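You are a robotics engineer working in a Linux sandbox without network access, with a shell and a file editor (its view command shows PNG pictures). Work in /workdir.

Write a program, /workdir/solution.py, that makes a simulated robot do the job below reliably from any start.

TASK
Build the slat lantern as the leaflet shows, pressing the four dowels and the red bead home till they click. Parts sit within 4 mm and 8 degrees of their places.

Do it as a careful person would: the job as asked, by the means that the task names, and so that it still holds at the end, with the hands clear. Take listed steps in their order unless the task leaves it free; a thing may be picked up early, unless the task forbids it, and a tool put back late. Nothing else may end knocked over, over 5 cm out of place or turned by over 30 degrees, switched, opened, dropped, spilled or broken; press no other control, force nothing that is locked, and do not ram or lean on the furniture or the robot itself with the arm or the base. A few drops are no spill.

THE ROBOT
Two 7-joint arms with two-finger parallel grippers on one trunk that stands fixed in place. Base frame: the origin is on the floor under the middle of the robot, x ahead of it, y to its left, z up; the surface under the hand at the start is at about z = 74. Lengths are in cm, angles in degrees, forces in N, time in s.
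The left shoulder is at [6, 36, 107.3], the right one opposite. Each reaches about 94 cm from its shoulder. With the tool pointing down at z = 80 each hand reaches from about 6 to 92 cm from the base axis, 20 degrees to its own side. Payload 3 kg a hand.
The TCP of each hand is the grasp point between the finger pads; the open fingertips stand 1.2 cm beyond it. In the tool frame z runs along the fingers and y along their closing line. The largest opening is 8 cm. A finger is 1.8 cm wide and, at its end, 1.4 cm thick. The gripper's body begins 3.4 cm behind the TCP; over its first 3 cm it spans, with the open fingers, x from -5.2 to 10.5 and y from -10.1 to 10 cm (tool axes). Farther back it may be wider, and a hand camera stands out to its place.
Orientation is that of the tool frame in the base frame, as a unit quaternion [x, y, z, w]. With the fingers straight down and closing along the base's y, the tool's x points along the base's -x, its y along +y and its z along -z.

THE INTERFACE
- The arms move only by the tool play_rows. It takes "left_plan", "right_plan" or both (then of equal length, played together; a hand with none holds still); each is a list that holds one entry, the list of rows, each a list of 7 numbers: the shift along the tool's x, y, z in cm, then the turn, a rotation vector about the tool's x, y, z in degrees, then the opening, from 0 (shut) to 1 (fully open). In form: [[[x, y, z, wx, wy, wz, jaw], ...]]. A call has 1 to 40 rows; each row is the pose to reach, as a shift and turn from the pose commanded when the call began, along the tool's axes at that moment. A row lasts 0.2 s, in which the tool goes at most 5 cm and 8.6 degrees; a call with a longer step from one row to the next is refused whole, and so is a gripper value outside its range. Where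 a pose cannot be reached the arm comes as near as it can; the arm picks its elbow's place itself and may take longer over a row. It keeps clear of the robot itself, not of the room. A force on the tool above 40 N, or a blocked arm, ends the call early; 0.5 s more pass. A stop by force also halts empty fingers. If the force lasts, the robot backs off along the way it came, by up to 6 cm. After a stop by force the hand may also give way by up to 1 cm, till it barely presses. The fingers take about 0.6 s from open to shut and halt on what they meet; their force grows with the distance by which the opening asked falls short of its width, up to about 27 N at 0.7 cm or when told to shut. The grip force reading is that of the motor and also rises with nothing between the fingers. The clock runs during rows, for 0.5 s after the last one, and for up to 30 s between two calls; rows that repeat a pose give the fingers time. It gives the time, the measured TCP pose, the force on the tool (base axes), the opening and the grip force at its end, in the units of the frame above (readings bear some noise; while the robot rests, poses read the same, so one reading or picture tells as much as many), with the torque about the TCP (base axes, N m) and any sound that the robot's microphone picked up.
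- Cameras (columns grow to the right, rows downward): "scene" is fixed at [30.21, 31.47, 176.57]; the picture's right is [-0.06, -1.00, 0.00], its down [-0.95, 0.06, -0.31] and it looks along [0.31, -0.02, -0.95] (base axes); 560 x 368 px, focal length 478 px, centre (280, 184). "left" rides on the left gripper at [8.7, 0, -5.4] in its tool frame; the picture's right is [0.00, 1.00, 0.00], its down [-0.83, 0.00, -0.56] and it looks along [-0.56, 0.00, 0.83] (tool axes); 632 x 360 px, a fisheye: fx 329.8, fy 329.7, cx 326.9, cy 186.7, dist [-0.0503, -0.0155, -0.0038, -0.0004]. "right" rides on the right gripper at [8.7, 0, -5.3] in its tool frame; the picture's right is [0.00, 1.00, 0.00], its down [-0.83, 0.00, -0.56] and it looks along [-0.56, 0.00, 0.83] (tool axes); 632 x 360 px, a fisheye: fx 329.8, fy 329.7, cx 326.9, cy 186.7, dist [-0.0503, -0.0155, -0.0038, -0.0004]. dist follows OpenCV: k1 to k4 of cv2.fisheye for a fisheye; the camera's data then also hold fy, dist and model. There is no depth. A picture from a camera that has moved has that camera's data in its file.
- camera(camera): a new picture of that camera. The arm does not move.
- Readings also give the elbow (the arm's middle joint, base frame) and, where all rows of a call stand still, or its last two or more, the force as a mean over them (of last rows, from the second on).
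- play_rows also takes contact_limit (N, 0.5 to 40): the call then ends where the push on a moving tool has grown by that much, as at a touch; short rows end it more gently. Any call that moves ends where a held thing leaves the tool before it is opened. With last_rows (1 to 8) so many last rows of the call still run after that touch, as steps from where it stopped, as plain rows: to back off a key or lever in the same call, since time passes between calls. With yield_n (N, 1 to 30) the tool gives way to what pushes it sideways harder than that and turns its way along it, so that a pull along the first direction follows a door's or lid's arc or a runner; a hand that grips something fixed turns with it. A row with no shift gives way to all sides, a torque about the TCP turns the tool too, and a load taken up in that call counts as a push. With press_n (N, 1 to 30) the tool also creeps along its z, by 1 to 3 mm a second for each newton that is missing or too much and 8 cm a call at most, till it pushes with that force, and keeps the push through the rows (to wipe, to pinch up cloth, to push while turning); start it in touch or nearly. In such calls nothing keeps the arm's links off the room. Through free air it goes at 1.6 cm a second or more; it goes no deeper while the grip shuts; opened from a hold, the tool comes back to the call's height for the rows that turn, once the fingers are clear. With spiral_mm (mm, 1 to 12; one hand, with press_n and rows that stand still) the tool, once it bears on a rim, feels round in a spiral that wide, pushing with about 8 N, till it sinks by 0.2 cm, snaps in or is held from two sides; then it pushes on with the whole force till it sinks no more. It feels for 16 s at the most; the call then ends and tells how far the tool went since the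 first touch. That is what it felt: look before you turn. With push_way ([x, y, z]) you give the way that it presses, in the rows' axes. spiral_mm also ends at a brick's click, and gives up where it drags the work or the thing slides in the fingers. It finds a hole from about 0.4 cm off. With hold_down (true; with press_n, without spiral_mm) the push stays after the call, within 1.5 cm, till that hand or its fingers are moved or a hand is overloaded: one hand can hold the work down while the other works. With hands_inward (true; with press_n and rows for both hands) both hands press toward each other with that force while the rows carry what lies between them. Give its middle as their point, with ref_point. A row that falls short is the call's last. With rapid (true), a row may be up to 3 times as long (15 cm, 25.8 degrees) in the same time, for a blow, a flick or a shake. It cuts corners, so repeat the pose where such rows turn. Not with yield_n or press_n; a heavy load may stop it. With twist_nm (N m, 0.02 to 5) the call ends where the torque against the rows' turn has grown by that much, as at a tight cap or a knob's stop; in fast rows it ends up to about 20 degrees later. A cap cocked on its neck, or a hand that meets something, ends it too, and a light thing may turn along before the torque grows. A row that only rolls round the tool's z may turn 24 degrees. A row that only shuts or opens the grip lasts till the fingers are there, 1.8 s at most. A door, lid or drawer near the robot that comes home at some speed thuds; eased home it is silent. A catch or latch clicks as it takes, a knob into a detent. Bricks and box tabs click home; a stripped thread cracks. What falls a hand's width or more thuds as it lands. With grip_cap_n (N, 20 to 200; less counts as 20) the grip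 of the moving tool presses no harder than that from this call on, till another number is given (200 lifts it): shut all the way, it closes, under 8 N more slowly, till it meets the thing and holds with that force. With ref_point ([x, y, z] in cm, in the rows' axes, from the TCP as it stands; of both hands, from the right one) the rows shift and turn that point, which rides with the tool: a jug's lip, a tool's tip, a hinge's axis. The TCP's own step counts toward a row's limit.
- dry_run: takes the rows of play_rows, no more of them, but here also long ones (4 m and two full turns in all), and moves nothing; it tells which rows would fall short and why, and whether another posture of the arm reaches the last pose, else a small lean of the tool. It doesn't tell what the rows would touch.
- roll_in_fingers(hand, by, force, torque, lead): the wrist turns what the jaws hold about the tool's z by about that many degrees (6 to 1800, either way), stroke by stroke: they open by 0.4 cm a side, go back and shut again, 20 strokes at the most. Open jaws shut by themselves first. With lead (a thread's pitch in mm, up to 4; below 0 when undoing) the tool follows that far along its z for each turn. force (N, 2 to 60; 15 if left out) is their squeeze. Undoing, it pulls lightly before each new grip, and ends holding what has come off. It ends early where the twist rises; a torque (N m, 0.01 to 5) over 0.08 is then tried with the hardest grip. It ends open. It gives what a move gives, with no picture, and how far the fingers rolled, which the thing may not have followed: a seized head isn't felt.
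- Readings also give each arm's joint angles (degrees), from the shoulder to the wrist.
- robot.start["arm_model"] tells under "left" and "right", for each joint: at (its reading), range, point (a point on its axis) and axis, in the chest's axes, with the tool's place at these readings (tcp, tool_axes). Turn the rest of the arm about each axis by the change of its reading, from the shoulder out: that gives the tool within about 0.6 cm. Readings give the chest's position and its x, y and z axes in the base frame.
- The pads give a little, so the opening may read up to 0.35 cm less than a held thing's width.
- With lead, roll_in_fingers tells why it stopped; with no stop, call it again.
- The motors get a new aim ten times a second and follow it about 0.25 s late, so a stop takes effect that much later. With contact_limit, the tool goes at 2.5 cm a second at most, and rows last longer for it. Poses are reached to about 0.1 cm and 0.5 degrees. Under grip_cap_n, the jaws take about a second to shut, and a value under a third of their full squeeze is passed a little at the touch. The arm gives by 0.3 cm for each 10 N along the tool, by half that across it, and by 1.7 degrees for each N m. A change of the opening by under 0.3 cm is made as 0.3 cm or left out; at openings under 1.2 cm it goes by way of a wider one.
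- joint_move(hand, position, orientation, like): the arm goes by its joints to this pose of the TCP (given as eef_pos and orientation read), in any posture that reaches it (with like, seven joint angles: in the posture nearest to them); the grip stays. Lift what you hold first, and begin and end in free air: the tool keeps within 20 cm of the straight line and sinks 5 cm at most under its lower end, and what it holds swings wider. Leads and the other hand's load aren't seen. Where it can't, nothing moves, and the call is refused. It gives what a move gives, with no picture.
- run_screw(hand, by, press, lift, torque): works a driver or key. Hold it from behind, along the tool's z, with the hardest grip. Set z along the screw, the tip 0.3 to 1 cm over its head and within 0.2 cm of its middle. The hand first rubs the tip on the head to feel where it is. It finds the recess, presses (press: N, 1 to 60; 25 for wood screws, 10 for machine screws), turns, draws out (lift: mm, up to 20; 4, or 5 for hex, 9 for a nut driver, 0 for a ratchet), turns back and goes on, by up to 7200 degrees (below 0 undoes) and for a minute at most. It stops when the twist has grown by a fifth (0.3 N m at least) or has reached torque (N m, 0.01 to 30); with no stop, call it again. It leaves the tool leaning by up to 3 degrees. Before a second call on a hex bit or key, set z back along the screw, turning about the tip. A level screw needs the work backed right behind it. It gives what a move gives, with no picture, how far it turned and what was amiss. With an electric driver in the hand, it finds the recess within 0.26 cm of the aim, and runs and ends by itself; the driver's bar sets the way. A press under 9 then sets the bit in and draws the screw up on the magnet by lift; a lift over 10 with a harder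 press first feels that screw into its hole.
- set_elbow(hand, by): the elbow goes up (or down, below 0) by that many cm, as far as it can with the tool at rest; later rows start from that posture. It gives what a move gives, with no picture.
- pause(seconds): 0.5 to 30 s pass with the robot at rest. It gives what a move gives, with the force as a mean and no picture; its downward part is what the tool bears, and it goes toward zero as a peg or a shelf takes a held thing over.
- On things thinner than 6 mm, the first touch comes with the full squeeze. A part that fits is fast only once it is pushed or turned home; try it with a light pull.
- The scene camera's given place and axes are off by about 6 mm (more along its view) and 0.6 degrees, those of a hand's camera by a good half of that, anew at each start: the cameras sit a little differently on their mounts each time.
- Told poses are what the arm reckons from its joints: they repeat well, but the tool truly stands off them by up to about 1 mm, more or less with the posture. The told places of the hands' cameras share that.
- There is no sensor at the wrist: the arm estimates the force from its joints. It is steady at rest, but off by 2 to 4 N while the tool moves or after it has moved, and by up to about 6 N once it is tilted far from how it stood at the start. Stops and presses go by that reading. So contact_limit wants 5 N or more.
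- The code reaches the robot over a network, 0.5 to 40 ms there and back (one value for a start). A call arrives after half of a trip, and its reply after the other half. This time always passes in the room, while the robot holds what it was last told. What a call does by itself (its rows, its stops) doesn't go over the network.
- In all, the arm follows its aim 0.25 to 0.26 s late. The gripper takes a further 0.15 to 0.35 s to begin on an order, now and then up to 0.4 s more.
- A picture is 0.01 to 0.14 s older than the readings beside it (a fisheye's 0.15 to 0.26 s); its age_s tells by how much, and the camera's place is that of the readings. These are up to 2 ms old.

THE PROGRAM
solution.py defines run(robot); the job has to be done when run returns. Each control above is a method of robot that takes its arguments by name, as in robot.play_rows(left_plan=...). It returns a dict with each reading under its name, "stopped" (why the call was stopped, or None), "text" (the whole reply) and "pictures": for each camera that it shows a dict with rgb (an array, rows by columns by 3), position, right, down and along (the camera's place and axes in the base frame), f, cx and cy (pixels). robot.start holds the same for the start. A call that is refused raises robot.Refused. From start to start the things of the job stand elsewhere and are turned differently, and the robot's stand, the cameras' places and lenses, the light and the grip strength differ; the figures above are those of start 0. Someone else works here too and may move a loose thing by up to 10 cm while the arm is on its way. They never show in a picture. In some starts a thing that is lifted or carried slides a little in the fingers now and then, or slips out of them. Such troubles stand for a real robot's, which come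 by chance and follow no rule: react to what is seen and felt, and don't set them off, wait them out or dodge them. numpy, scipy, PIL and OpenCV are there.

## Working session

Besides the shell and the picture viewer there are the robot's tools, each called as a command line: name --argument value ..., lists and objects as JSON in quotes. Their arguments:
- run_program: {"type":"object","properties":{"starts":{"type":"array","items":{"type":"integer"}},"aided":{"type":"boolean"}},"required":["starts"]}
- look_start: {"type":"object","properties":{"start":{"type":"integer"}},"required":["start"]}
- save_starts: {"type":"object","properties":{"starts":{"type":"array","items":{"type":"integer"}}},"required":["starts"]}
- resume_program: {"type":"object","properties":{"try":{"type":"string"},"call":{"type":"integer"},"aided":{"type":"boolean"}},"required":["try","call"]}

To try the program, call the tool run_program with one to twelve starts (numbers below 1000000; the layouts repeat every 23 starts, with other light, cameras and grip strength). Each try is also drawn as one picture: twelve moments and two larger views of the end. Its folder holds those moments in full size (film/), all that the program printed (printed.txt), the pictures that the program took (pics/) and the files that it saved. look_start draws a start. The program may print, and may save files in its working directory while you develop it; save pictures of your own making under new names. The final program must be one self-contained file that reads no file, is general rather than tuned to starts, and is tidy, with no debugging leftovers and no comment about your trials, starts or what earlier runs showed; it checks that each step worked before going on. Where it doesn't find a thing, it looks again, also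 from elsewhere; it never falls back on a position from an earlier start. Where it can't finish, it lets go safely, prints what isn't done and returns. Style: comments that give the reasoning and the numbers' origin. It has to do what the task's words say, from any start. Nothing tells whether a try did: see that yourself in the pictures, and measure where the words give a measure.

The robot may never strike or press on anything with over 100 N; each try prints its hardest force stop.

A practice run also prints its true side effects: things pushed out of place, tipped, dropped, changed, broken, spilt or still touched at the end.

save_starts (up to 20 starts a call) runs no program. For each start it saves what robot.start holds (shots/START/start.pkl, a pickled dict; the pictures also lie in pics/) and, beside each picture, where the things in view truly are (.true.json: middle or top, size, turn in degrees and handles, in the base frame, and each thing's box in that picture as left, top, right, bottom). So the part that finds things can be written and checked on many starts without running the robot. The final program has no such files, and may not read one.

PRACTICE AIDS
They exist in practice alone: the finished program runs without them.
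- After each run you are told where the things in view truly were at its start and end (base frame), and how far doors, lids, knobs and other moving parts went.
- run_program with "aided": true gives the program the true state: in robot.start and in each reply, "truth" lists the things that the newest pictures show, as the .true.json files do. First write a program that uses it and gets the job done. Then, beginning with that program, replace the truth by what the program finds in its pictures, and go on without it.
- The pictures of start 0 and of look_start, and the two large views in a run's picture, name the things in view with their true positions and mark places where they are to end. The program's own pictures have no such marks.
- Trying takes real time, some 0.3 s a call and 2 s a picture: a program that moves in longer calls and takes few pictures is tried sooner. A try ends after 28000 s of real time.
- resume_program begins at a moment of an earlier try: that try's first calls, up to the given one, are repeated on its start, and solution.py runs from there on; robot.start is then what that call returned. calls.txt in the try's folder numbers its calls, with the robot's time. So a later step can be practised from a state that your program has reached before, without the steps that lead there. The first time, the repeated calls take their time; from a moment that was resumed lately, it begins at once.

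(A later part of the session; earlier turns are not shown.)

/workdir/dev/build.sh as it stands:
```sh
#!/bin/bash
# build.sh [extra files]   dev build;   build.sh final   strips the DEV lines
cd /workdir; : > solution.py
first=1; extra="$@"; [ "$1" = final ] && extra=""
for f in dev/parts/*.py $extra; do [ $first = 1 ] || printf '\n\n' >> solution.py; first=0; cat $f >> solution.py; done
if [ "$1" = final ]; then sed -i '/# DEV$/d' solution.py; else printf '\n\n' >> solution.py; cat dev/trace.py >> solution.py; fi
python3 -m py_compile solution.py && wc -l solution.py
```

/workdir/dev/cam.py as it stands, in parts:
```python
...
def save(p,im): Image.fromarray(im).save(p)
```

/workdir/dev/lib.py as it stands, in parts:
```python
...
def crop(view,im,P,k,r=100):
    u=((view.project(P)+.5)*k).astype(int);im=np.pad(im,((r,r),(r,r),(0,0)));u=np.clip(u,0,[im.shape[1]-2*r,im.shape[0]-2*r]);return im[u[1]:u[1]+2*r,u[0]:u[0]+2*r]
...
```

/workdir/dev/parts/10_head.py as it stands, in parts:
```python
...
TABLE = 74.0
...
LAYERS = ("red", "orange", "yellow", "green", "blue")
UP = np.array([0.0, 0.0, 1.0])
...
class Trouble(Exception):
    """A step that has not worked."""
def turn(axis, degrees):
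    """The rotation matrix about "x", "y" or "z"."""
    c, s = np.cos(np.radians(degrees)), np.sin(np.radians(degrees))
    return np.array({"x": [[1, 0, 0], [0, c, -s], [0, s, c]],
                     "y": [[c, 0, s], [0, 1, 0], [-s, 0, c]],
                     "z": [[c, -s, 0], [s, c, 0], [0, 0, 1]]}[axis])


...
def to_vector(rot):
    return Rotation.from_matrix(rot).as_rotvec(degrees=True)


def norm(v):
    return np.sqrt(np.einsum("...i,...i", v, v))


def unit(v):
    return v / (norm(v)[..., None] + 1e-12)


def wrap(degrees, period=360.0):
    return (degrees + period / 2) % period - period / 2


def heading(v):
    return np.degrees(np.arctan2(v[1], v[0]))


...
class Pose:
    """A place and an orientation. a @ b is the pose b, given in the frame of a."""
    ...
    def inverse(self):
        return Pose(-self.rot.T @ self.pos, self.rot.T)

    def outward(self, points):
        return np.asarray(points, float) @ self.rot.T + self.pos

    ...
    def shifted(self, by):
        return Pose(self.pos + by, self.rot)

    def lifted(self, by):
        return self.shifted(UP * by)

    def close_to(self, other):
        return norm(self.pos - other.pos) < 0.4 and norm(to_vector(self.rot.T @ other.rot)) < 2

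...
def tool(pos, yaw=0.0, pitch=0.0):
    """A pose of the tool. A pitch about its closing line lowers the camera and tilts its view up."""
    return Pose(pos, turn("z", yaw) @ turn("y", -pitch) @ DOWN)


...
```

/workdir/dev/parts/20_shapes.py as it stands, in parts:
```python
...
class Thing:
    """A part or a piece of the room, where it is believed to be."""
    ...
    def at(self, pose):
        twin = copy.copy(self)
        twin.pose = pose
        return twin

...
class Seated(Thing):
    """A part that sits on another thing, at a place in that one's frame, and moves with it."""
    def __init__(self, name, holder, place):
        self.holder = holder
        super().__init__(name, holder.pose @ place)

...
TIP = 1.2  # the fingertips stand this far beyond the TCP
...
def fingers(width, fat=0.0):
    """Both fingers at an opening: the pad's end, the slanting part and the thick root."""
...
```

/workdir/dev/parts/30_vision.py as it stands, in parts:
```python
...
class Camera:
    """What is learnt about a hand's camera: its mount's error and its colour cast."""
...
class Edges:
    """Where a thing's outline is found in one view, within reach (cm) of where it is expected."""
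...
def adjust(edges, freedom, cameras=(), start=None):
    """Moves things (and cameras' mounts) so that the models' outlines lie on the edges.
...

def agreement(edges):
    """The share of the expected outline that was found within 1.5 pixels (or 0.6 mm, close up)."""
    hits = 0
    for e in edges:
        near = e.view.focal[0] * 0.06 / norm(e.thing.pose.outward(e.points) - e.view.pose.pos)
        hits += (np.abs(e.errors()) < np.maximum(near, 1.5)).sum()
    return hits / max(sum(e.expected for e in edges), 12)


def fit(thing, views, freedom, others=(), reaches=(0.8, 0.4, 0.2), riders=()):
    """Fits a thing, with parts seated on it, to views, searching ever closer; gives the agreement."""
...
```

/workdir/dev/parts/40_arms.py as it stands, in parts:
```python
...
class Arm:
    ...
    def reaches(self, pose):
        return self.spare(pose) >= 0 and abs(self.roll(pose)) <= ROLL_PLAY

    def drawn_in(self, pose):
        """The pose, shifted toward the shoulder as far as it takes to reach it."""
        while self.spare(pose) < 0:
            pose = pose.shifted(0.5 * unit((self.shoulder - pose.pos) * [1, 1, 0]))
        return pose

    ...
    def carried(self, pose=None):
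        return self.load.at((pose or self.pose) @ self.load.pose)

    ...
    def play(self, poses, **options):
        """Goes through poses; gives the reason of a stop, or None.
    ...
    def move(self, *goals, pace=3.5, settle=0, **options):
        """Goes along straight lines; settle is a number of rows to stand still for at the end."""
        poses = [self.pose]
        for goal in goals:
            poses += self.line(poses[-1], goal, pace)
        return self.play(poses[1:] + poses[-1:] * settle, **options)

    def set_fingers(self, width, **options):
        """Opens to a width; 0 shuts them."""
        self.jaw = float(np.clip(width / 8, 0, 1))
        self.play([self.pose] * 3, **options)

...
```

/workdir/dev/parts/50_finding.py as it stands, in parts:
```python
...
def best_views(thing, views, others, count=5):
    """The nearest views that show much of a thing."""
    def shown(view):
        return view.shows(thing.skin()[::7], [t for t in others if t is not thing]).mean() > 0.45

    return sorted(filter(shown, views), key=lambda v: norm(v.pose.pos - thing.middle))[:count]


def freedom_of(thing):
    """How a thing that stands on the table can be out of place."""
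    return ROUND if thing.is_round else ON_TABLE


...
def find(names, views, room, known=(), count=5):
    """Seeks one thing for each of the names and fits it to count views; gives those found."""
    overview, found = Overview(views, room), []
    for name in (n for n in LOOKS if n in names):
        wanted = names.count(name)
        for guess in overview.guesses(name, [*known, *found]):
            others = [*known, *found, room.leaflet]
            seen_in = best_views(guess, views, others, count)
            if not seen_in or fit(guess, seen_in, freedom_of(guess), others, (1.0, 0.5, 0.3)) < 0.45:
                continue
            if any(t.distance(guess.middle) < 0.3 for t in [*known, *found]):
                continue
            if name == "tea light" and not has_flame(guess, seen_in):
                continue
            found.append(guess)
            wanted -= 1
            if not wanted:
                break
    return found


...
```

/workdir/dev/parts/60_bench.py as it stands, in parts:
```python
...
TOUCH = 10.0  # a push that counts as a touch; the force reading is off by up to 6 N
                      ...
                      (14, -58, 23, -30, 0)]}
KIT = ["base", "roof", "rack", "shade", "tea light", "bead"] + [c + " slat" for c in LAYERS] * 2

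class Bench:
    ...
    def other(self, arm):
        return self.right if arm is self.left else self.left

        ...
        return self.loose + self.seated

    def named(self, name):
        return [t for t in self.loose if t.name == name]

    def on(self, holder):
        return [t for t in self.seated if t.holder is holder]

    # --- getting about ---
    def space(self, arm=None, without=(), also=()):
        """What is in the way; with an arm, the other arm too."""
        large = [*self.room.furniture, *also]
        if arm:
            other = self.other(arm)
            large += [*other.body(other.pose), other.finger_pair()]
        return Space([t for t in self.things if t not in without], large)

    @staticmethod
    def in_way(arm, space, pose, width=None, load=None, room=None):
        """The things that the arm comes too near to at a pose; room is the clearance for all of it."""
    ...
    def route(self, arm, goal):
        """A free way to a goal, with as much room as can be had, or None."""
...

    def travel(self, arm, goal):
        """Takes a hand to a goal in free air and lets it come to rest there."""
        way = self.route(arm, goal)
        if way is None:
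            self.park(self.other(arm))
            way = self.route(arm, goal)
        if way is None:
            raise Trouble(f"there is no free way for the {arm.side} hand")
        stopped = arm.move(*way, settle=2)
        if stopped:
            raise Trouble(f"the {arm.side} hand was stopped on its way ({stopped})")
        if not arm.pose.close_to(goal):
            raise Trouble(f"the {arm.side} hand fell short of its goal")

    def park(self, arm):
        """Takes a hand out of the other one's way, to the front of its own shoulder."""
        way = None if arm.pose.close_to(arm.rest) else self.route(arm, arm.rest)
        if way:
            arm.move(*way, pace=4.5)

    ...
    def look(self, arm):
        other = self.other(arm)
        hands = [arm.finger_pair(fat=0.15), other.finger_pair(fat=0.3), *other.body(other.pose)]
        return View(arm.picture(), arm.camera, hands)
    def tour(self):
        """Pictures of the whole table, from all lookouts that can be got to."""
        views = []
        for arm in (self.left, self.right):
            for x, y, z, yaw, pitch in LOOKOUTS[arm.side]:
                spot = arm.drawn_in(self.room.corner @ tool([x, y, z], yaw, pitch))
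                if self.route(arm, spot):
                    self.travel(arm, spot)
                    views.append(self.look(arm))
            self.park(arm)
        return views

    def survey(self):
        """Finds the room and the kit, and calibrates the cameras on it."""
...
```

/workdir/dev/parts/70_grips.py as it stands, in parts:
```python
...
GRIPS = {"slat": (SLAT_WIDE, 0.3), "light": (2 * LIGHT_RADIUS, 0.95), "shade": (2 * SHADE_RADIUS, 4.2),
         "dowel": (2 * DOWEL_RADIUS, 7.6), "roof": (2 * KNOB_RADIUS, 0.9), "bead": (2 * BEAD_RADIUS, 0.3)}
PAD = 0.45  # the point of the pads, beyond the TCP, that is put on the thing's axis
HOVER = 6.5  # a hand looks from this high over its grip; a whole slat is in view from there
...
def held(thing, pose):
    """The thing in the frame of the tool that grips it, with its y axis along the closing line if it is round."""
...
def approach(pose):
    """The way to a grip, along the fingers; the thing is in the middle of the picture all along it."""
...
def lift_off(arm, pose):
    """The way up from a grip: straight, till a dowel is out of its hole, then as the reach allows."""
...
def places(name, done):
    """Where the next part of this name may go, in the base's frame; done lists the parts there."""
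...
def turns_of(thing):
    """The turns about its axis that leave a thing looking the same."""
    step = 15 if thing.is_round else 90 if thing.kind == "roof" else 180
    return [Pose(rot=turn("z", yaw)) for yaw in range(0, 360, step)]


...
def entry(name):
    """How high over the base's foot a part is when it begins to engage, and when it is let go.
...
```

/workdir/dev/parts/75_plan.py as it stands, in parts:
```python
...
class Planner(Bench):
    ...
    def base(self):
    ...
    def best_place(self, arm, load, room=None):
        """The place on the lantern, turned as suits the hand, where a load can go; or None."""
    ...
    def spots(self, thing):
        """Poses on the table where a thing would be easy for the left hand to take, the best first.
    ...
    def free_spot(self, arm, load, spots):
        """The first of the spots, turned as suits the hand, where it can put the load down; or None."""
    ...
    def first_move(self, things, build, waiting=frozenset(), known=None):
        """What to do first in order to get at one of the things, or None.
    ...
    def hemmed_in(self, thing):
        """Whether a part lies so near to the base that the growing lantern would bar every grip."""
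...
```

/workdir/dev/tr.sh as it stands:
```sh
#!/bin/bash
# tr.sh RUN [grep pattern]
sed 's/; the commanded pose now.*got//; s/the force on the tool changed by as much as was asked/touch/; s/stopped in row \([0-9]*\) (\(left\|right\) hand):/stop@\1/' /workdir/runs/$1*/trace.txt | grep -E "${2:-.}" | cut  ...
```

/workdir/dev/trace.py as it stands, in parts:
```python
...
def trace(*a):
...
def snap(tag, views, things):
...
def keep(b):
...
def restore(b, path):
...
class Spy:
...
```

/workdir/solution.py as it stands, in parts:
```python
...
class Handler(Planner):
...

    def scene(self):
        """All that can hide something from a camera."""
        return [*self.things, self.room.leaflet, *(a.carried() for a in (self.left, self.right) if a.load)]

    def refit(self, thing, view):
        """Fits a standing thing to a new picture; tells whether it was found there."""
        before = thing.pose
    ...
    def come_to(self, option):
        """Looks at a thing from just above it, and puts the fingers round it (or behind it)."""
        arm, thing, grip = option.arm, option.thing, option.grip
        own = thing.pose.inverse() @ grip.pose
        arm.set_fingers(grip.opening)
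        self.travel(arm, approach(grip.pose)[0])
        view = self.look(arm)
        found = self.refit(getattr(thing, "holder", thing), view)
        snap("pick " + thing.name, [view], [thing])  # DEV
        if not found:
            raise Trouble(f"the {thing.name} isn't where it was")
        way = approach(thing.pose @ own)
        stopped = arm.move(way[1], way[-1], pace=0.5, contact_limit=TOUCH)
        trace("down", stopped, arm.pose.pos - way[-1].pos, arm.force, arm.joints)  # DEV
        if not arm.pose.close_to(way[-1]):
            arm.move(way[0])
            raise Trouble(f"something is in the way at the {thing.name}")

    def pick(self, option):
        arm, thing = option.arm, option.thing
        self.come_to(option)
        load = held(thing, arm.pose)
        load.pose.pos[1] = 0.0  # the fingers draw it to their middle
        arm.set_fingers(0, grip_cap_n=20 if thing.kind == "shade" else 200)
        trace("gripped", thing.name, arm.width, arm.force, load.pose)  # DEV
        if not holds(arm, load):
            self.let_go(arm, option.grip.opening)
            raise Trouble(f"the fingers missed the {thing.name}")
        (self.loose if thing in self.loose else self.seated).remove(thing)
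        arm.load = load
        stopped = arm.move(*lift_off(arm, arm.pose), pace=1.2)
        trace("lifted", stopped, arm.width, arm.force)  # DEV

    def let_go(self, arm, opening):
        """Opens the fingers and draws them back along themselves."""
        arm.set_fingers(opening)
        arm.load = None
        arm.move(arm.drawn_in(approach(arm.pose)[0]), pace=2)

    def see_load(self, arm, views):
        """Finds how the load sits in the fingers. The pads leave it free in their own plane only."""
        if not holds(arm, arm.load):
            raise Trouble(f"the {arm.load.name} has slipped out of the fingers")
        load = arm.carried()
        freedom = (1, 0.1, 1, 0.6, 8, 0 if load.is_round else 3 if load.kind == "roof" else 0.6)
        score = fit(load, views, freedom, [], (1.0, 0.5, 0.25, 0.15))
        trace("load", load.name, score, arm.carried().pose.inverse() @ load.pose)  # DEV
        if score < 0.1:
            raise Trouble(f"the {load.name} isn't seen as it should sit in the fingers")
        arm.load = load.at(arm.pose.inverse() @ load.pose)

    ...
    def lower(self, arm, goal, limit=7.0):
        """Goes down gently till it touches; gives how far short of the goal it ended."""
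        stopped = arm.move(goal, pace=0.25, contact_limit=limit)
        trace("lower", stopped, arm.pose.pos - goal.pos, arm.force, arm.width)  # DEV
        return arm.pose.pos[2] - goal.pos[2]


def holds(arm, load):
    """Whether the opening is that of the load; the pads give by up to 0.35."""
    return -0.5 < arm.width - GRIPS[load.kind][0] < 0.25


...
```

```bash
cd /workdir && cat > dev/parts/80_hands.py <<'E'
# ---------------------------------------------------------------------------------------------
# Handling parts
# ---------------------------------------------------------------------------------------------
def holds(arm, load):
    """Whether the opening is that of the load; the pads give by up to 0.35."""
    return -0.5 < arm.width - GRIPS[load.kind][0] < 0.25


class Handler(Planner):
    """Picks parts up, slides them and puts them down."""

    def refit(self, thing, view, reaches=(0.8, 0.4, 0.2)):
        """Fits a standing thing, and what stands out on it, to a new picture; tells if it is there."""
        before = thing.pose
        riders = [t for t in self.on(thing) if t.kind in RIDERS]
        score = fit(thing, [view], freedom_of(thing), self.scene(), reaches, riders)
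        trace("refit", thing.name, score, thing.pose.pos - before.pos, wrap(thing.pose.yaw - before.yaw))  # DEV
        if score < FOUND:
            thing.pose = before
        return score >= FOUND

    def look_over(self, arm, thing, own):
        """Looks at a thing from just above a grip, which is given in its frame; gives that grip's pose."""
        self.travel(arm, approach(thing.pose @ own)[0])
        view = self.look(arm)
        found = self.refit(getattr(thing, "holder", thing), view)
        snap("over " + thing.name, [view], [thing])  # DEV
        if not found:
            raise Trouble(f"the {thing.name} isn't where it was")
        return thing.pose @ own

    def descend(self, arm, pose, short=0.0):
        """Goes down along the fingers to a grip, or to a little short of it."""
        way = [*approach(pose)[:2], pose @ Pose([0, 0, -short])]
        stopped = arm.move(*way[1:], pace=0.5, settle=1, contact_limit=TOUCH)
        trace("down", stopped, arm.pose.pos - way[-1].pos, arm.force, arm.joints)  # DEV
        if not arm.pose.close_to(way[-1]):
            arm.move(way[0])
            raise Trouble("the fingers met something on their way down")

    def lower(self, arm, goal, pace=0.25, limit=7.0):
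        """Goes down gently till it touches; gives how far short of the goal it ended."""
        stopped = arm.move(goal, pace=pace, contact_limit=limit)
        trace("lower", stopped, arm.pose.pos - goal.pos, arm.force, arm.width)  # DEV
        return arm.pose.pos[2] - goal.pos[2]

    def pick(self, option):
        arm, thing, grip = option.arm, option.thing, option.grip
        arm.set_fingers(grip.opening)
        self.descend(arm, self.look_over(arm, thing, thing.pose.inverse() @ grip.pose))
        load = held(thing, arm.pose)
        load.pose.pos[1] = 0.0  # the fingers draw it to their middle
        arm.set_fingers(0, grip_cap_n=20 if thing.kind == "shade" else 200)
        trace("gripped", thing.name, arm.width, arm.force, load.pose)  # DEV
        if not holds(arm, load):
            self.let_go(arm, grip.opening)
            raise Trouble(f"the fingers missed the {thing.name}")
        (self.loose if thing in self.loose else self.seated).remove(thing)
        arm.load = load
        stopped = arm.move(*lift_off(arm, arm.pose), pace=1.2)
        trace("lifted", stopped, arm.width, arm.force)  # DEV
        self.check_grip(arm)

    @staticmethod
    def check_grip(arm):
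        if not holds(arm, arm.load):
            raise Trouble(f"the {arm.load.name} has slipped out of the fingers")

    @staticmethod
    def let_go(arm, opening):
        """Opens the fingers and draws them back along themselves."""
        arm.load = None
        arm.set_fingers(opening)
        arm.move(arm.drawn_in(approach(arm.pose)[0]), pace=2, settle=2)

    def see_load(self, arm, views):
        """Finds how the load sits in the fingers. The pads leave it free in their own plane only."""
        self.check_grip(arm)
        load = arm.carried()
        freedom = (1, 0.1, 1, 0.6, 8, 0 if load.is_round else 3 if load.kind == "roof" else 0.6)
        score = fit(load, views, freedom, [], (1.0, 0.5, 0.25, 0.15))
        trace("load", load.name, score, arm.carried().pose.inverse() @ load.pose)  # DEV
        if score < 0.1:
            raise Trouble(f"the {load.name} isn't seen as it should sit in the fingers")
        arm.load = load.at(arm.pose.inverse() @ load.pose)

    def put_down(self, arm, spot):
        """Stands the load on the table."""
        self.travel(arm, (spot @ arm.load.pose.inverse()).lifted(3))
        view = self.look(arm)
        self.see_load(arm, [view])
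        snap("put " + arm.load.name, [view], [arm.carried(), arm.load.at(spot)])  # DEV
        end = spot @ arm.load.pose.inverse()
        arm.move(end.lifted(3), pace=1)
        if self.lower(arm, end.lifted(-0.4)) > 1.0:
            arm.move(end.lifted(3), pace=1)
            raise Trouble(f"something is in the way of the {arm.load.name}")
        self.check_grip(arm)
        thing = Thing(arm.load.name, spot)
        self.loose.append(thing)
        self.let_go(arm, GRIPS[thing.kind][0] + 0.8)
        if not self.refit(thing, self.look(arm)):
            raise Trouble(f"the {thing.name} hasn't stayed where it was put")

    def slide(self, option):
        """Drags a flat part along the table under the fingertips, 3 cm at a time, and looks in between."""
        arm, thing = option.arm, option.thing
        own, way = thing.pose.inverse() @ option.grip.pose, unit(option.goal)
        goal = thing.pose.pos + option.goal
        arm.set_fingers(0)
        for _ in range(int(norm(option.goal) / 2) + 3):
            pose = self.look_over(arm, thing, own)
            rest = (goal - thing.pose.pos) @ way
            if rest < 0.3:
                return
            self.descend(arm, pose, short=0.6)
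            if self.lower(arm, pose.lifted(-0.5), pace=0.1, limit=5.0) < 0.1:
                arm.move(approach(pose)[0])
                raise Trouble(f"the fingertips missed the {thing.name}")
            # 0.12 cm deeper makes 4 N more. The part lags behind the fingers by about a tenth.
            pressed, bite = arm.pose.lifted(-0.12), min(rest / 0.9, 3.0) * way
            stopped = arm.move(pressed, pressed.shifted(bite), pace=0.4)
            trace("drag", stopped, bite, arm.force)  # DEV
            thing.pose = thing.pose.shifted(0.9 * (arm.pose.pos - pressed.pos) * [1, 1, 0])
            arm.move(arm.pose.lifted(1), arm.drawn_in(approach(arm.pose)[0]), pace=2)
E
cat > dev/parts/85_seating.py <<'E'
# ---------------------------------------------------------------------------------------------
# Putting parts on the lantern
# ---------------------------------------------------------------------------------------------
# Where a part doesn't go in as aimed, it is tried again a little to each side.
FEELS = [(0, 0, 0), (0, 0, 0), (0.25, 0, 0), (-0.25, 0, 0), (0, 0.25, 0), (0, -0.25, 0)]


class Fitter(Handler):
    """Lines parts up with the lantern, lowers them into their places and presses them home."""

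    def post_witness(self, arm):
        """Puts the other hand where it sees the load from the side; tells whether that could be done."""
        witness, target = self.other(arm), arm.carried().middle
        side = heading(arm.pose.rot[:, 1])
        side += 180 * (np.sin(np.radians(side)) * witness.sign > 0)
        for swerve, far, high in itertools.product((0, -20, 20, -35, 35), (24, 29), (17, 22)):
            place = target * [1, 1, 0] + UP * (TABLE + high) - far * turn("z", side + swerve)[:, 0]
            spot = tool(place, side + swerve, 14)
            if self.route(witness, spot):
                witness.set_fingers(8)
                self.travel(witness, spot)
                return True
        return False

    def register(self, view):
        """Ties a view to the base as the other camera sees it, so that their errors drop out."""
        view.told, grey = view.pose, view.camera.grey
        view.camera = Camera()
        view.camera.grey = grey
        marks = [self.base, *(t for t in self.on(self.base) if t.kind in RIDERS)]
        for reach in (0.6, 0.3):
            edges = [Edges(t, view, reach, self.scene()) for t in marks]
            adjust(edges, {}, [view.camera])
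        trace("register", agreement(edges), view.camera.mount)  # DEV
        return view

    def see_both(self, arm, witnessed):
        """Finds the base and the load. Both are seen in one picture, and so alike in error."""
        views = [self.look(arm)]
        if not self.refit(self.base, views[0]):
            snap("nobase", views, [self.base, *self.on(self.base)])  # DEV
            raise Trouble("the base isn't where it was")
        if witnessed:
            views.append(self.register(self.look(self.other(arm))))
        self.see_load(arm, views)
        snap("aim " + arm.load.name, views, [arm.carried(), self.base, *self.on(self.base)])  # DEV

    def over(self, arm, place, height):
        """The tool's pose that holds the load over a place on the base, with its foot at a height."""
        return (self.base.pose @ place).lifted(height - place.pos[2]) @ arm.load.pose.inverse()

    def aim(self, arm, place, witnessed):
        """Lines the load up just over its place."""
        for _ in range(4):
            self.see_both(arm, witnessed)
            goal = self.over(arm, place, entry(arm.load.name)[0] + 0.8)
            settled = arm.pose.close_to(goal)
            trace("aim", goal.pos - arm.pose.pos, to_vector(goal.rot @ arm.pose.rot.T), arm.joints)  # DEV
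            arm.move(goal, pace=1, settle=0 if settled else 2)
            if settled:
                return
        raise Trouble(f"the {arm.load.name} can't be lined up")

    def press(self, arm, force, **options):
        """Pushes straight down; tells whether that gave a click."""
        arm.clicked = False
        way = [float(v) for v in -arm.pose.rot[2]]
        stopped = arm.play([arm.pose] * 8, press_n=force, push_way=way, **options)
        trace("press", force, options, stopped, arm.clicked, arm.pose.pos, arm.force, arm.load and self.base.pose.inverse() @ arm.carried().pose)  # DEV
        return arm.clicked

    def insert(self, arm, place, feel, witnessed):
        """Lowers the load into its place; tells whether it went in."""
        name, kind = arm.load.name, arm.load.kind
        engage, release = entry(name)
        arm.clicked = False
        if feel:
            arm.move(arm.pose.shifted(FEELS[feel]), pace=1)
        end = self.over(arm, place, release).shifted(FEELS[feel])
        short = self.lower(arm, end if kind == "slat" else end.lifted(-0.3)) - 0.3 * (kind != "slat")
        if kind in PRESSED and short < engage - release + 0.4:
            if arm.clicked or self.press(arm, 30, **({"spiral_mm": 3} if feel else {})):
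                return True
        elif short > 0.45:
            return False
        # The part may have given way in the fingers instead, so the picture has to confirm it.
        self.see_both(arm, witnessed)
        foot = place.inverse() @ self.base.pose.inverse() @ arm.carried().pose
        trace("in", foot, foot.tilt)  # DEV
        deepest = engage - 0.5 if kind in PRESSED else release + 0.45
        return norm(foot.pos[:2]) < 0.5 and place.pos[2] + foot.pos[2] < deepest and foot.tilt < 5

    def seat(self, arm):
        """Puts the load in its place on the lantern; gives the part as it sits there."""
        name, kind = arm.load.name, arm.load.kind
        place = self.best_place(arm, arm.load) or self.best_place(arm, arm.load, room=0.1)
        if place is None:
            raise Trouble(f"the {name} can't be put in as it is held")
        self.travel(arm, self.over(arm, place, entry(name)[0] + 0.8))
        witnessed = kind in PRESSED and self.post_witness(arm)
        for feel in range(len(FEELS)):
            self.aim(arm, place, witnessed)
            start = arm.pose
            if self.insert(arm, place, feel, witnessed):
                break
            arm.move(start, pace=1, settle=2)
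        else:
            raise Trouble(f"the {name} doesn't go in")
        part = Seated(name, self.base, place)
        part.home = arm.clicked or kind not in PRESSED
        self.seated.append(part)
        self.let_go(arm, GRIPS[kind][0] + 0.8)
        return part

    def press_home(self, part):
        """Presses a dowel or the bead on its top with the shut fingertips, till it clicks."""
        arm = self.left
        top = part.pose.outward([0, 0, part.high[2] + TIP])
        bearing = heading(top - arm.shoulder)
        arm.set_fingers(0)
        for yaw in sorted(range(0, 360, 15), key=lambda yaw: abs(wrap(yaw - bearing))):
            pose = tool(top, yaw)
            if arm.reaches(pose) and not self.in_way(arm, self.space(arm, without=[part]), pose, 0.0):
                break
        else:
            raise Trouble(f"the top of the {part.name} can't be reached")
        pose = self.look_over(arm, part, part.pose.inverse() @ pose)
        self.descend(arm, pose, short=2.0)
        self.lower(arm, pose.lifted(-0.3))
        self.press(arm, 30)
        for _ in range(8):  # beyond the 30 N of a press, by 4 N at a time
            if arm.clicked or arm.move(arm.pose.lifted(-0.12), pace=0.1):
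                break
            trace("push", arm.pose.pos - pose.pos, arm.force)  # DEV
        part.home = arm.clicked
        arm.move(approach(pose)[0], pace=2, settle=2)

    def sits_right(self, part, views):
        """Whether a part is seen in its place. It has about 0.15 cm of play there."""
        twin = Thing(part.name, part.pose)
        freedom = (0.1, 0.1, 0, 0, 0, 0 if part.is_round else 1.0)
        score = fit(twin, views, freedom, [t for t in self.scene() if t is not part], (0.35, 0.2))
        off = part.pose.inverse() @ twin.pose
        trace("sits", part.name, score, off)  # DEV
        snap("sits " + part.name, views, [twin])  # DEV
        return score >= FOUND and norm(off.pos) < 0.4
E
cat > dev/parts/90_job.py <<'E'
# ---------------------------------------------------------------------------------------------
# The job
# ---------------------------------------------------------------------------------------------
STEPS = ("tea light", "shade", "dowel", *(colour + " slat" for colour in LAYERS), "roof", "bead")
MOST_MOVES, MOST_TROUBLES = 90, 14


class Builder(Fitter):
    """Works through the leaflet, and takes stock anew whenever something has gone amiss."""

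    def open_steps(self):
        return [name for name in STEPS if places(name, self.on(self.base))]

    def next_option(self, name):
        # What the lantern would hem in is taken away while there is still room over the base.
        hemmed = [t for t in self.loose if name == "shade" and self.hemmed_in(t)]
        parts = [t for t in self.things if t.name == name and t not in self.on(self.base)]
        if not parts:
            raise Trouble(f"no {name} is to be found")
        option = (hemmed and self.first_move(hemmed, False)) or self.first_move(parts, True)
        if not option:
            raise Trouble(f"there is no way to get at the {name}")
        return option

    def advance(self, name):
        """Makes one move toward putting in a part of this name."""
        keep(self)  # DEV
        option = self.next_option(name)
        arm = option.arm
        trace("=====", name, ":", option.action, option.thing.name, arm.side, option.thing.pose.pos, option.grip.pitch, option.grip.offset, option.grip.opening, option.goal)  # DEV
        self.park(self.other(arm))
        if option.action == "slide":
            return self.slide(option)
        self.pick(option)
        if option.action == "shift":
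            return self.put_down(arm, option.goal)
        part = self.seat(arm)
        if not part.home:
            self.press_home(part)
        view = self.look(arm)
        self.refit(self.base, view)
        if not self.sits_right(part, [view]):
            trace("DOUBT", part.name)  # DEV

    def recover(self):
        """Frees the hands and takes stock."""
        for arm in (self.left, self.right):
            if arm.load and not holds(arm, arm.load):
                arm.load = None
                arm.set_fingers(4)
        self.resurvey()
        for arm in (self.left, self.right):
            if arm.load:
                spot = self.free_spot(arm, arm.load, self.spots(arm.carried()))
                if spot:
                    self.put_down(arm, spot)

    def build(self):
        troubles, amiss = 0, False
        for _ in range(MOST_MOVES):
            try:
                if amiss:
                    self.recover()
                amiss = False
                if not self.open_steps():
                    return
                self.advance(self.open_steps()[0])
            except Trouble as trouble:
                print(trouble)
                trace("TROUBLE", trouble)  # DEV
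                troubles, amiss = troubles + 1, True
                if troubles > DEV_TROUBLES:  # DEV
                    return  # DEV
                if troubles > MOST_TROUBLES:
                    return


def run(robot):
    robot = Spy(robot)  # DEV
    builder = Builder(robot)
    if not resumed(builder):  # DEV
        builder.survey()
    builder.build()
    for arm in (builder.left, builder.right):
        builder.park(arm)
    print("open:", builder.open_steps())
E
python3 - <<'E'
p='/workdir/dev/parts/60_bench.py';s=open(p).read()
s=s.replace('''    # --- getting about ---
''','''    def scene(self):
        """All that can hide something from a camera."""
        return [*self.things, self.room.leaflet, *(a.carried() for a in (self.left, self.right) if a.load)]

    # --- getting about ---
''')
s=s.replace('''        stopped = arm.move(*way, settle=2)
        if stopped:
''','''        stopped = arm.move(*way, settle=2)
        trace("travel", arm.side, len(way), stopped, arm.pose.pos, arm.joints, arm.elbow)  # DEV
        if stopped:
''')
s=s.replace('''    def travel(self, arm, goal):
        """Takes a hand to a goal in free air and lets it come to rest there."""
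        way =''','''    def travel(self, arm, goal):
        """Takes a hand to a goal in free air and lets it come to rest there."""
        way =''')
s=s.replace('''                    views.append(self.look(arm))
            self.park(arm)
''','''                    views.append(self.look(arm))
                    views[-1].hands += [arm.carried()] if arm.load else []
            self.park(arm)
''')
s+='''
    def resurvey(self):
        """Looks the whole table over again, and seeks what is no longer where it was."""
        views = self.tour()
        for thing in list(self.loose):
            riders = [t for t in self.on(thing) if t.kind in RIDERS]
            seen_in = best_views(thing, views, self.loose)
            score = fit(thing, seen_in, freedom_of(thing), self.things, (0.5, 0.25), riders)
            if score < FOUND:
                trace("gone", thing.name, thing.pose.pos, score)  # DEV
                self.loose.remove(thing)
                for again in find([thing.name], views, self.room, self.loose):
                    turns = [again.pose @ t for t in turns_of(thing)]
                    thing.pose = min(turns, key=lambda pose: abs(wrap(pose.yaw - thing.pose.yaw)))
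                    self.loose.append(thing)
                    trace("again", thing.name, thing.pose.pos)  # DEV
        missing = list(KIT)
        for thing in self.things + [arm.load for arm in (self.left, self.right) if arm.load]:
            if thing.name in missing:
                missing.remove(thing.name)
        found = find(missing, views, self.room, self.things)
        trace("missing", missing, [(t.name, t.pose.pos) for t in found])  # DEV
        self.loose += found
'''
s=s.replace('''KIT = ["base"''','''RIDERS = ("dowel", "slat", "roof")  # the parts that show where their holder stands
KIT = ["base"''')
open(p,'w').write(s)
p='/workdir/dev/parts/30_vision.py';s=open(p).read()
s=s.replace('''def agreement(edges):''','''FOUND = 0.45  # the agreement from which a thing counts as found; a true fit gives 0.7 and more


def agreement(edges):''')
open(p,'w').write(s)
p='/workdir/dev/parts/50_finding.py';s=open(p).read()
s=s.replace("(1.0, 0.5, 0.3)) < 0.45","(1.0, 0.5, 0.3)) < FOUND")
open(p,'w').write(s)
p='/workdir/dev/parts/70_grips.py';s=open(p).read()
s=s.replace('''PAD = 0.45''','''PRESSED = ("dowel", "bead")
PAD = 0.45''')
s=s.replace('''90 if thing.kind == "roof" else 180''','''90 if thing.kind in ("roof", "base") else 180''')
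open(p,'w').write(s)
p='/workdir/dev/parts/20_shapes.py';s=open(p).read()
s=s.replace('''        self.holder = holder
''','''        self.holder, self.home = holder, True  # a push fit is not home till it has clicked
''')
open(p,'w').write(s)
p='/workdir/dev/trace.py';s=open(p).read()
s+='''DEV_TROUBLES = 3
RESUME = None
def resumed(b):
    if RESUME: restore(b, RESUME)
    return RESUME
'''
open(p,'w').write(s)
E
dev/build.sh
```

```text
1860 solution.py
```

run_program --starts '[9,10]'

```text
start 9: the program ran to its end; ended at 274 s after 135 calls; force stops 1, the hardest at 73 N; side effects: ln light is still touched; picture: runs/016_start9/film.png
truly, at the start (base frame, cm): lantern base middle [74.8, 14.6, 75.5], turned -89.0 degrees; battery tea light middle [73.4, -2.5, 75.7], turned 155.0 degrees; cut bottle shade middle [55.1, 21.6, 77.3], turned -91.0 degrees; red slat middle [60.4, 38.3, 74.7], turned 155.0 degrees; red slat middle [74.7, 47.9, 74.7], turned 1.0 degrees; orange slat middle [62.7, 28.3, 74.7], turned -5.0 degrees; orange slat middle [74.8, 32.7, 74.7], turned 3.0 degrees; yellow slat middle [60.0, 44.2, 74.7], turned 0.0 degrees; yellow slat middle [76.0, 37.5, 74.7], turned 0.0 degrees; green slat middle [60.7, 5.5, 74.7], turned 8.0 degrees; green slat middle [89.3, 42.7, 74.7], turned 168.0 degrees; blue slat middle [61.7, 32.6, 74.7], turned 2.0 degrees; blue slat middle [72.5, 24.0, 74.7], turned -3.0 degrees; lantern roof middle [63.8, -14.9, 75.8], turned -93.0 degrees; dowel middle [79.5, -0.5, 79.5], turned 180.0 degrees; dowel middle [79.5, -4.5, 79.5], turned 180.0 degrees
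truly, at the end (base frame, cm): lantern base middle [72.7, 14.6, 75.5], turned -89.0 degrees; battery tea light middle [52.5, 33.9, 102.4], turned 172.0 degrees; cut bottle shade middle [55.1, 21.6, 77.3], turned -91.0 degrees; red slat middle [60.4, 38.3, 74.7], turned 155.0 degrees; red slat middle [74.7, 47.9, 74.7], turned 1.0 degrees; orange slat middle [62.7, 28.3, 74.7], turned -5.0 degrees; orange slat middle [74.8, 32.7, 74.7], turned 3.0 degrees; yellow slat middle [60.0, 44.2, 74.7], turned 0.0 degrees; yellow slat middle [76.0, 37.5, 74.7], turned 0.0 degrees; green slat middle [60.7, 5.5, 74.7], turned 8.0 degrees; green slat middle [89.3, 42.7, 74.7], turned 168.0 degrees; blue slat middle [61.7, 32.6, 74.7], turned 2.0 degrees; blue slat middle [72.5, 24.0, 74.7], turned -3.0 degrees; lantern roof middle [63.8, -14.9, 75.8], turned -93.0 degrees; dowel middle [79.5, -0.5, 79.5], turned 180.0 degrees; dowel middle [79.5, -4.5, 79.5], turned 180.0 degrees
the tea light isn't where it was
the base isn't where it was
something is in the way of the tea light
no tea light is to be found
open: ['tea light', 'shade', 'dowel', 'red slat', 'orange slat', 'yellow slat', 'green slat', 'blue slat', 'roof', 'bead']

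start 10: the program ran to its end; ended at 278 s after 137 calls; force stops 0; side effects: ln light is still touched; picture: runs/016_start10/film.png
truly, at the start (base frame, cm): lantern base middle [73.6, 13.9, 75.5], turned -82.0 degrees; battery tea light middle [72.6, -9.3, 75.7], turned -150.0 degrees; cut bottle shade middle [66.7, 0.7, 77.3], turned 167.0 degrees; red slat middle [61.4, 43.5, 74.7], turned 3.0 degrees; red slat middle [76.6, 45.5, 74.7], turned 93.0 degrees; orange slat middle [58.9, 16.8, 74.7], turned 101.0 degrees; orange slat middle [75.7, 32.1, 74.7], turned -11.0 degrees; yellow slat middle [63.6, 49.0, 74.7], turned 3.0 degrees; yellow slat middle [76.0, 37.5, 74.7], turned 0.0 degrees; green slat middle [59.8, 36.9, 74.7], turned -8.0 degrees; green slat middle [85.0, 44.5, 74.7], turned -86.0 degrees; blue slat middle [62.1, 31.8, 74.7], turned -5.0 degrees; blue slat middle [70.3, 25.1, 74.7], turned -16.0 degrees; lantern roof middle [60.3, -11.1, 75.8], turned -168.0 degrees; dowel middle [79.5, -0.5, 79.5], turned 180.0 degrees; dowel middle [79.5, -4.5, 79.5], turned 180.0 degrees
truly, at the end (base frame, cm): lantern base middle [73.6, 13.9, 75.5], turned -82.0 degrees; battery tea light middle [51.9, 34.0, 102.4], turned -132.0 degrees; cut bottle shade middle [66.7, 0.7, 77.3], turned 167.0 degrees; red slat middle [61.4, 43.5, 74.7], turned 3.0 degrees; red slat middle [76.6, 45.5, 74.7], turned 93.0 degrees; orange slat middle [58.9, 16.8, 74.7], turned 101.0 degrees; orange slat middle [75.7, 32.1, 74.7], turned -11.0 degrees; yellow slat middle [63.6, 49.0, 74.7], turned 3.0 degrees; yellow slat middle [76.0, 37.5, 74.7], turned 0.0 degrees; green slat middle [59.8, 36.9, 74.7], turned -8.0 degrees; green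 slat middle [85.0, 44.5, 74.7], turned -86.0 degrees; blue slat middle [62.1, 31.8, 74.7], turned -5.0 degrees; blue slat middle [70.3, 25.1, 74.7], turned -16.0 degrees; lantern roof middle [60.3, -11.1, 75.8], turned -168.0 degrees; dowel middle [79.5, -0.5, 79.5], turned 180.0 degrees; dowel middle [79.5, -4.5, 79.5], turned 180.0 degrees
the tea light doesn't go in
the tea light isn't seen as it should sit in the fingers
the tea light isn't seen as it should sit in the fingers
the tea light isn't seen as it should sit in the fingers
open: ['tea light', 'shade', 'dowel', 'red slat', 'orange slat', 'yellow slat', 'green slat', 'blue slat', 'roof', 'bead']
```

```bash
cd /workdir && dev/tr.sh 016_start9 . 220 | grep -v "travel" | head -60; echo; dev/tr.sh 016_start9 "travel.*(stop|force)" 250; echo; dev/tr.sh 016_start10 . 200 | grep -v travel | head -40; ls runs/016_start9 runs/016_start10
```

```text
[25] ===== tea light : build tea light left [73.2 -2.6 74. ] 0 0 5.20 (0.00,0.00,2.40 r[  -0.   -0. -105.])
[28] refit tea light 0.00 [0. 0. 0.] 0.00
[28] TROUBLE the tea light isn't where it was
[50] gone tea light [73.2 -2.6 74. ] 0.00
[50] again tea light [ 73.29 -12.05  74.  ]
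[50] missing [] []
[50] ===== tea light : build tea light left [ 73.29 -12.05  74.  ] 20 0 5.20 (0.00,0.00,2.40 r[  -0.   -0. -105.])
[53] refit tea light 1.00 [-0.04  0.05  0.  ] 0.00
[54] down None [-0.01 -0.   -0.02] [ 3.6 -1.2  0.1] [ 33.2  69.    4.3  60.3 -16.3  32.1  25.9]
[55] gripped tea light 3.47 [ 3.5 -1.3  0.1] (0.67,0.00,2.28 r[  -0.  -159.9   -0. ])
[56] lifted None 3.47 [ 2.1 -1.  -2. ]
[58] refit base 0.94 [0.01 0.03 0.  ] 0.05
[58] load tea light 0.88 (0.06,-0.09,-0.04 r[ 0.   0.3 -0. ])
[58] aim [0.06 0.14 0.07] [ 0.01 -0.56 -0.04] [ 11.5  45.1   5.4 100.6 -15.4  14.9  14.9]
[60] lower stop@7 touch [ 0.02 -0.    0.7 ] [ 0.6 -0.8 -0.2] 3.46
[61] refit base 0.88 [ 0.05 -0.    0.  ] -0.04
[61] load tea light 0.79 (-0.15,0.01,-0.59 r[ 0.3 13.8 -0. ])
[61] in (-0.16,-0.00,-0.19 r[ 0.1 13.6  0. ]) 13.61
[63] refit base 0.77 [-0.03 -0.02  0.  ] 0.08
[63] load tea light 0.97 (-0.01,0.00,0.56 r[ -0.2 -13.1   0. ])
[63] aim [-0.06 -0.04  0.09] [-0.47 -0.67 -0.05] [ 11.9  45.1   4.8 100.6 -15.6  14.5  15.2]
[66] lower stop@9 touch [-0.06  0.04  0.26] [ 1.4 -0.7  0.1] 3.46
[67] refit base 0.74 [ 0.   -0.02  0.  ] -0.11
[67] load tea light 0.81 (-1.15,0.15,0.47 r[ 2.1  9.4 -0. ])
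[67] in (-1.22,0.19,0.44 r[2.2 9.3 0.1]) 9.53
[69] refit base 0.94 [0.02 0.02 0.  ] 0.09
[69] load tea light 0.94 (1.24,-0.17,-0.23 r[-1.2 -9.6  0. ])
[69] aim [-0.03  0.11 -0.03] [-0.83  0.55  0.06] [ 12.1  45.    4.6 101.2 -15.6  13.2  15.3]
[72] lower stop@7 touch [-0.03  0.02  0.91] [ 2.5 -1.  -0.3] 3.46
[74] refit base 0.95 [0.01 0.02 0.  ] 0.03
[74] load tea light 0.94 (-0.02,0.00,-0.02 r[-0.4 -0.4  0. ])
[74] aim [-0.   -0.02 -0.03] [ 0.39 -0.03  0.14] [ 10.7  45.1   6.  100.9 -14.8  14.1  14.2]
[77] lower None [ 0.04 -0.02  0.26] [ 2.2 -0.6  4.3] 3.46
[78] refit base 0.82 [0.02 0.   0.  ] -0.13
[78] load tea light 0.72 (-0.29,0.07,0.63 r[-1.  30.6  0. ])
[78] in (-0.51,0.00,0.59 r[-0.7 30.6  0.1]) 30.60
[80] refit base 0.95 [-0.05 -0.02  0.  ] 0.06
[80] load tea light 0.65 (-0.50,-0.05,-0.54 r[-0.1 19.   0. ])
[80] aim [-0.85  0.19 -0.29] [-10.45 -48.45  -0.09] [ 11.1  45.5   5.6 100.6 -14.6  14.   14.7]
[82] refit base 0.49 [ 0.39 -0.69  0.  ] 0.68
[82] load tea light 0.30 (0.57,0.02,1.50 r[  2.4 -32.2   0. ])
[82] aim [ 0.07 -0.97 -0.39] [ 2.54 18.91  0.34] [  71.6   72.5  -56.4   99.1  159.3   25.5 -101.8]
[84] refit base 0.62 [-0.3   0.42  0.  ] -0.60
[84] load tea light 0.66 (3.31,-0.07,0.36 r[-0.6 -1.6  0. ])
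[84] aim [-3.45  1.06 -0.32] [ 1.13  1.78 -0.84] [ 58.8  60.2 -40.5  95.8 109.8  16.  -70.6]
[86] refit base 0.19 [-2.63  0.32  0.  ] -1.71
[86] TROUBLE the base isn't where it was
[108] gone base [75.29 14.56 74.  ] 0.33
[108] again base [72.59 14.51 74.  ]
[108] gone green slat [89.31 42.65 74.  ] 0.44
[108] again green slat [87.26 43.08 74.  ]
[108] missing [] []
[110] load tea light 0.66 (-1.38,0.19,-0.02 r[-0.9 25.6 -0. ])
[112] lower stop@4 touch [-0.05 -0.01  3.12] [ 1.5 -3.2  1.6] 3.44
[113] TROUBLE something is in the way of the tea light
[135] missing [] []
[135] TROUBLE no tea light is to be found


[25] ===== tea light : build tea light left [72.51 -9.47 74.  ] 12 0 5.20 (0.00,0.00,2.40 r[  -0.   -0. -120.])
[28] refit tea light 0.95 [-0.    0.02  0.  ] 0.00
[29] down None [ 0.02 -0.02  0.01] [ 0.3  0.  -0.4] [ 30.1  67.8   7.6  60.  -14.4  41.6  22.8]
[30] gripped tea light 3.53 [ 0.2  0.  -0.3] (0.41,0.00,2.29 r[   0.  -168.2    0.3])
[31] lifted None 3.53 [-0.8 -0.9 -0.2]
[33] refit base 0.96 [-0.    0.04  0.  ] -0.03
[33] load tea light 0.97 (-0.05,-0.11,0.00 r[ 0.  -1.3  0. ])
[33] aim [0.12 0.07 0.03] [ 0.7   1.56 -0.01] [  7.4  45.7  11.3  97.1 -14.   26.3   4.7]
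[35] lower stop@8 touch [-0.03 -0.03  0.81] [ 0.4 -0.3 -0.2] 3.53
[37] refit base 0.94 [ 0.02 -0.02  0.  ] 0.02
[37] load tea light 0.97 (-0.00,-0.01,0.03 r[ 0.  -0.5  0. ])
[37] aim [ 0.02 -0.07  0.02] [ 0.03  0.29 -0.04] [  7.5  46.2  11.4  95.3 -13.6  29.5   4.2]
[40] lower stop@9 touch [-0.01 -0.01  0.39] [0.  0.1 0.5] 3.53
[41] refit base 0.95 [ 0.02 -0.02  0.  ] 0.03
[41] load tea light 0.81 (-0.28,-0.02,-0.55 r[ 0.3 19.9 -0. ])
[41] in (-0.29,-0.02,-0.46 r[ 0.4 19.6  0. ]) 19.65
[43] refit base 0.81 [ 0. -0.  0.] -0.03
[43] load tea light 0.97 (0.14,0.05,0.58 r[ -0.2 -19.9   0. ])
[43] aim [ 0.03 -0.    0.09] [-0.12  0.31 -0.01] [  7.6  46.2  11.3  95.3 -13.5  29.5   4.2]
[46] lower stop@8 touch [ 0.07 -0.07  1.02] [ 0.4  0.  -2.1] 3.53
[48] refit base 0.91 [-0.02  0.02  0.  ] 0.04
[48] load tea light 0.97 (0.01,-0.01,0.02 r[-0.1 -1.8  0. ])
[48] aim [ 0.01 -0.01 -0.05] [0.53 1.27 0.02] [  7.6  46.3  11.4  94.6 -13.2  30.6   4. ]
[51] lower stop@9 touch [-0.01  0.02  0.39] [ 1.4 -0.8  0.1] 3.53
[52] refit base 0.96 [-0.03  0.01  0.  ] 0.02
[52] load tea light 0.81 (-0.24,0.02,-0.45 r[-0.2 19.9 -0. ])
[52] in (-0.46,-0.07,-0.36 r[-0.4 19.9 -0.1]) 19.86
[54] refit base 0.81 [-0.02 -0.    0.  ] 0.03
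[54] load tea light 0.97 (0.06,-0.02,0.47 r[  0.1 -19.2   0. ])
[54] aim [-0.01  0.09 -0.  ] [ 0.01 -0.7   0.04] [  7.8  46.7  11.5  93.4 -12.9  32.9   3.7]
[57] lower stop@8 touch [-0.01 -0.1   0.31] [-0.2 -1.4 -0.1] 3.53
[58] refit base 0.95 [0.04 0.03 0.  ] -0.03
[58] load tea light 0.75 (-0.17,0.00,-0.52 r[ 1.9 19.9 -0. ])
[58] in (-0.25,0.10,-0.51 r[ 2.  19.9  0. ]) 20.01
[60] refit base 0.80 [0. 0. 0.] 0.02
[60] load tea light 0.97 (0.01,0.03,0.57 r[ -0.9 -20.3   0. ])
[60] aim [ 0.07 -0.1  -0.05] [-0.88  0.78  0.21] [  7.8  46.3  11.1  94.4 -13.   31.7   3.9]
[63] lower stop@6 touch [ 0.01 -0.05  1.  ] [ 1.4 -1.1 -0.9] 3.53
[64] TROUBLE the tea light doesn't go in
[86] missing [] []
runs/016_start10:
calls.txt
film
film.png
pics
printed.txt
replies.txt
s0028_over_tea_light.jpg
s0033_aim_tea_light.jpg
s0037_aim_tea_light.jpg
s0041_aim_tea_light.jpg
s0043_aim_tea_light.jpg
s0048_aim_tea_light.jpg
s0052_aim_tea_light.jpg
s0054_aim_tea_light.jpg
s0058_aim_tea_light.jpg
s0060_aim_tea_light.jpg
solution.py
state0025.pkl
trace.txt

runs/016_start9:
calls.txt
film
film.png
pics
printed.txt
replies.txt
s0028_over_tea_light.jpg
s0053_over_tea_light.jpg
s0058_aim_tea_light.jpg
s0061_aim_tea_light.jpg
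s0063_aim_tea_light.jpg
s0067_aim_tea_light.jpg
s0069_aim_tea_light.jpg
s0074_aim_tea_light.jpg
s0078_aim_tea_light.jpg
s0080_aim_tea_light.jpg
s0082_aim_tea_light.jpg
s0084_aim_tea_light.jpg
s0086_nobase.jpg
s0110_put_tea_light.jpg
solution.py
state0025.pkl
state0050.pkl
state0135.pkl
trace.txt
```

```bash
cd /workdir && python3 - <<'E'
from PIL import Image
fs=['016_start10/s0033_aim_tea_light.jpg','016_start10/s0041_aim_tea_light.jpg','016_start9/s0058_aim_tea_light.jpg','016_start9/s0061_aim_tea_light.jpg']
W=Image.new('RGB',(1400,1000))
for k,f in enumerate(fs):
    im=Image.open('runs/'+f).crop((280,130,630,380)).resize((700,500),Image.BICUBIC);W.paste(im,(k%2*700,k//2*500))
W.save('v/a.png')
import pickle
d=pickle.load(open('shots/9/start.pkl','rb'))
for j in d['arm_model']['left']['joints'] if isinstance(d['arm_model']['left'],dict) and 'joints' in d['arm_model']['left'] else [d['arm_model']['left']]: print(j)
E
grep -A22 "^\[35\]" runs/016_start10/replies.txt | grep -v "right_\|chest" | cut -c1-500; grep -B1 -A22 "^\[8[135]\]" runs/016_start9/replies.txt | grep  "stop\|^\[" | cut -c1-400;  dev/tr.sh 012_start9 "left|load|lower" | head -12; dev/tr.sh 009_start9 | head -30
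```

```text
{'at': [-5.59, -32.05, 3.54, 152.4, 2.2, 59.65, -3.7], 'range': [[-164.0, 164.0], [-99.0, 99.0], [-164.0, 164.0], [6.0, 174.0], [-164.0, 164.0], [-33.0, 179.0], [-209.0, 119.0]], 'point': [[6.0, 36.0, 0.0], [6.0, 36.0, 0.0], [-10.69, 34.37, 26.78], [-3.7, 34.54, 31.15], [33.54, 36.62, 18.85], [33.54, 36.62, 18.85], [42.32, 37.19, 8.14]], 'axis': [[0.0, 0.0, -1.0], [-0.0974, 0.9952, 0.0], [0.5282, 0.0517, -0.8476], [-0.0451, 0.9984, 0.0328], [-0.8609, -0.0555, 0.5057], [-0.0644, 0.9979, -0.0003], [0.0004, 0.0003, 1.0]], 'slides': [False, False, False, False, False, False, False], 'tcp': [42.32, 37.19, -1.86], 'tool_axes': [[-1.0, 0.0001, 0.0004], [0.0001, 1.0, -0.0003], [-0.0004, -0.0003, -1.0]]}
[35] play_rows {'contact_limit': 7.0}
time_s: 93.2
left_eef_pos: [73.67, 13.85, 79.23]
left_orientation: [0.188, 0.978, -0.019, 0.088]
left_wrist_force: [0.4, -0.3, -0.2]
left_ft_torque: [0.17, -0.08, -0.13]
left_width: 3.53
left_finger_force: 27.3
left_joint angles: [7.7, 47.3, 11.1, 94.9, -13.8, 28.8, 4.4]
left_elbow: [34.2, 30.6, 122.81]
left joints allow a turn about the tool's z of: [240.0, -150.0]
stopped in row 8 (left hand): the force on the tool changed by as much as was asked; the commanded pose now lies on the row's line, as far along as the tool got
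[36] play_rows {}
[81] play_rows {}
stops so far: 1, the hardest at 73 N
[83] play_rows {}
[85] play_rows {}
[94] load dowel 0.75 (-0.08,-0.08,-0.11 r[ 0.  -0.4  0. ])
[96] lower stop@8 touch [-0.03 -0.02  1.6 ] [ 2.6 -1.9 -0.3] 0.80
[111] load dowel 0.84 (-0.05,-0.04,-0.49 r[ 0.2  0.7 -0. ])
[114] load dowel 0.84 (-0.02,-0.03,-0.02 r[0.1 0.  0. ])
[116] lower stop@9 touch [ 0.01 -0.03  1.3 ] [ 2.4 -1.3 -0.2] 0.70
[117] press 30 (-4.35,-4.35,0.90 r[  1.1   0.6 -15.1]) [ 3.1 -1.2 -1.5] (['snap'], ['the left tool went since the first touch: [0.09, -0.12, -0.85]', 'stops so far: 1, the hardest at 40 N', 'stop@8 it sank and bears again, or is held from two sides; the comman
[131] load dowel 0.83 (-0.14,-0.07,-0.11 r[ 0.1  0.5 -0. ])
[133] lower stop@8 touch [-0.02 -0.    1.64] [ 3.  -2.9  0.2] 0.73
[25] build 4 set()
[28] refit tea light 0.98 [0.04 0.02 0.  ] 0.00
[29] down None [-0.11  0.02 -0.07] [ 3.6 -1.8 -0.1] [ 23.4  64.7   9.9  64.5 -12.1  47.6   5.4]
[30] gripped tea light 3.48 [ 3.1 -2.2 -0.6] (0.00,0.00,1.99 r[  -0.  -175.9   -0.2])
[31] lifted None 3.48 [ 3.  -1.4 -4.5]
```

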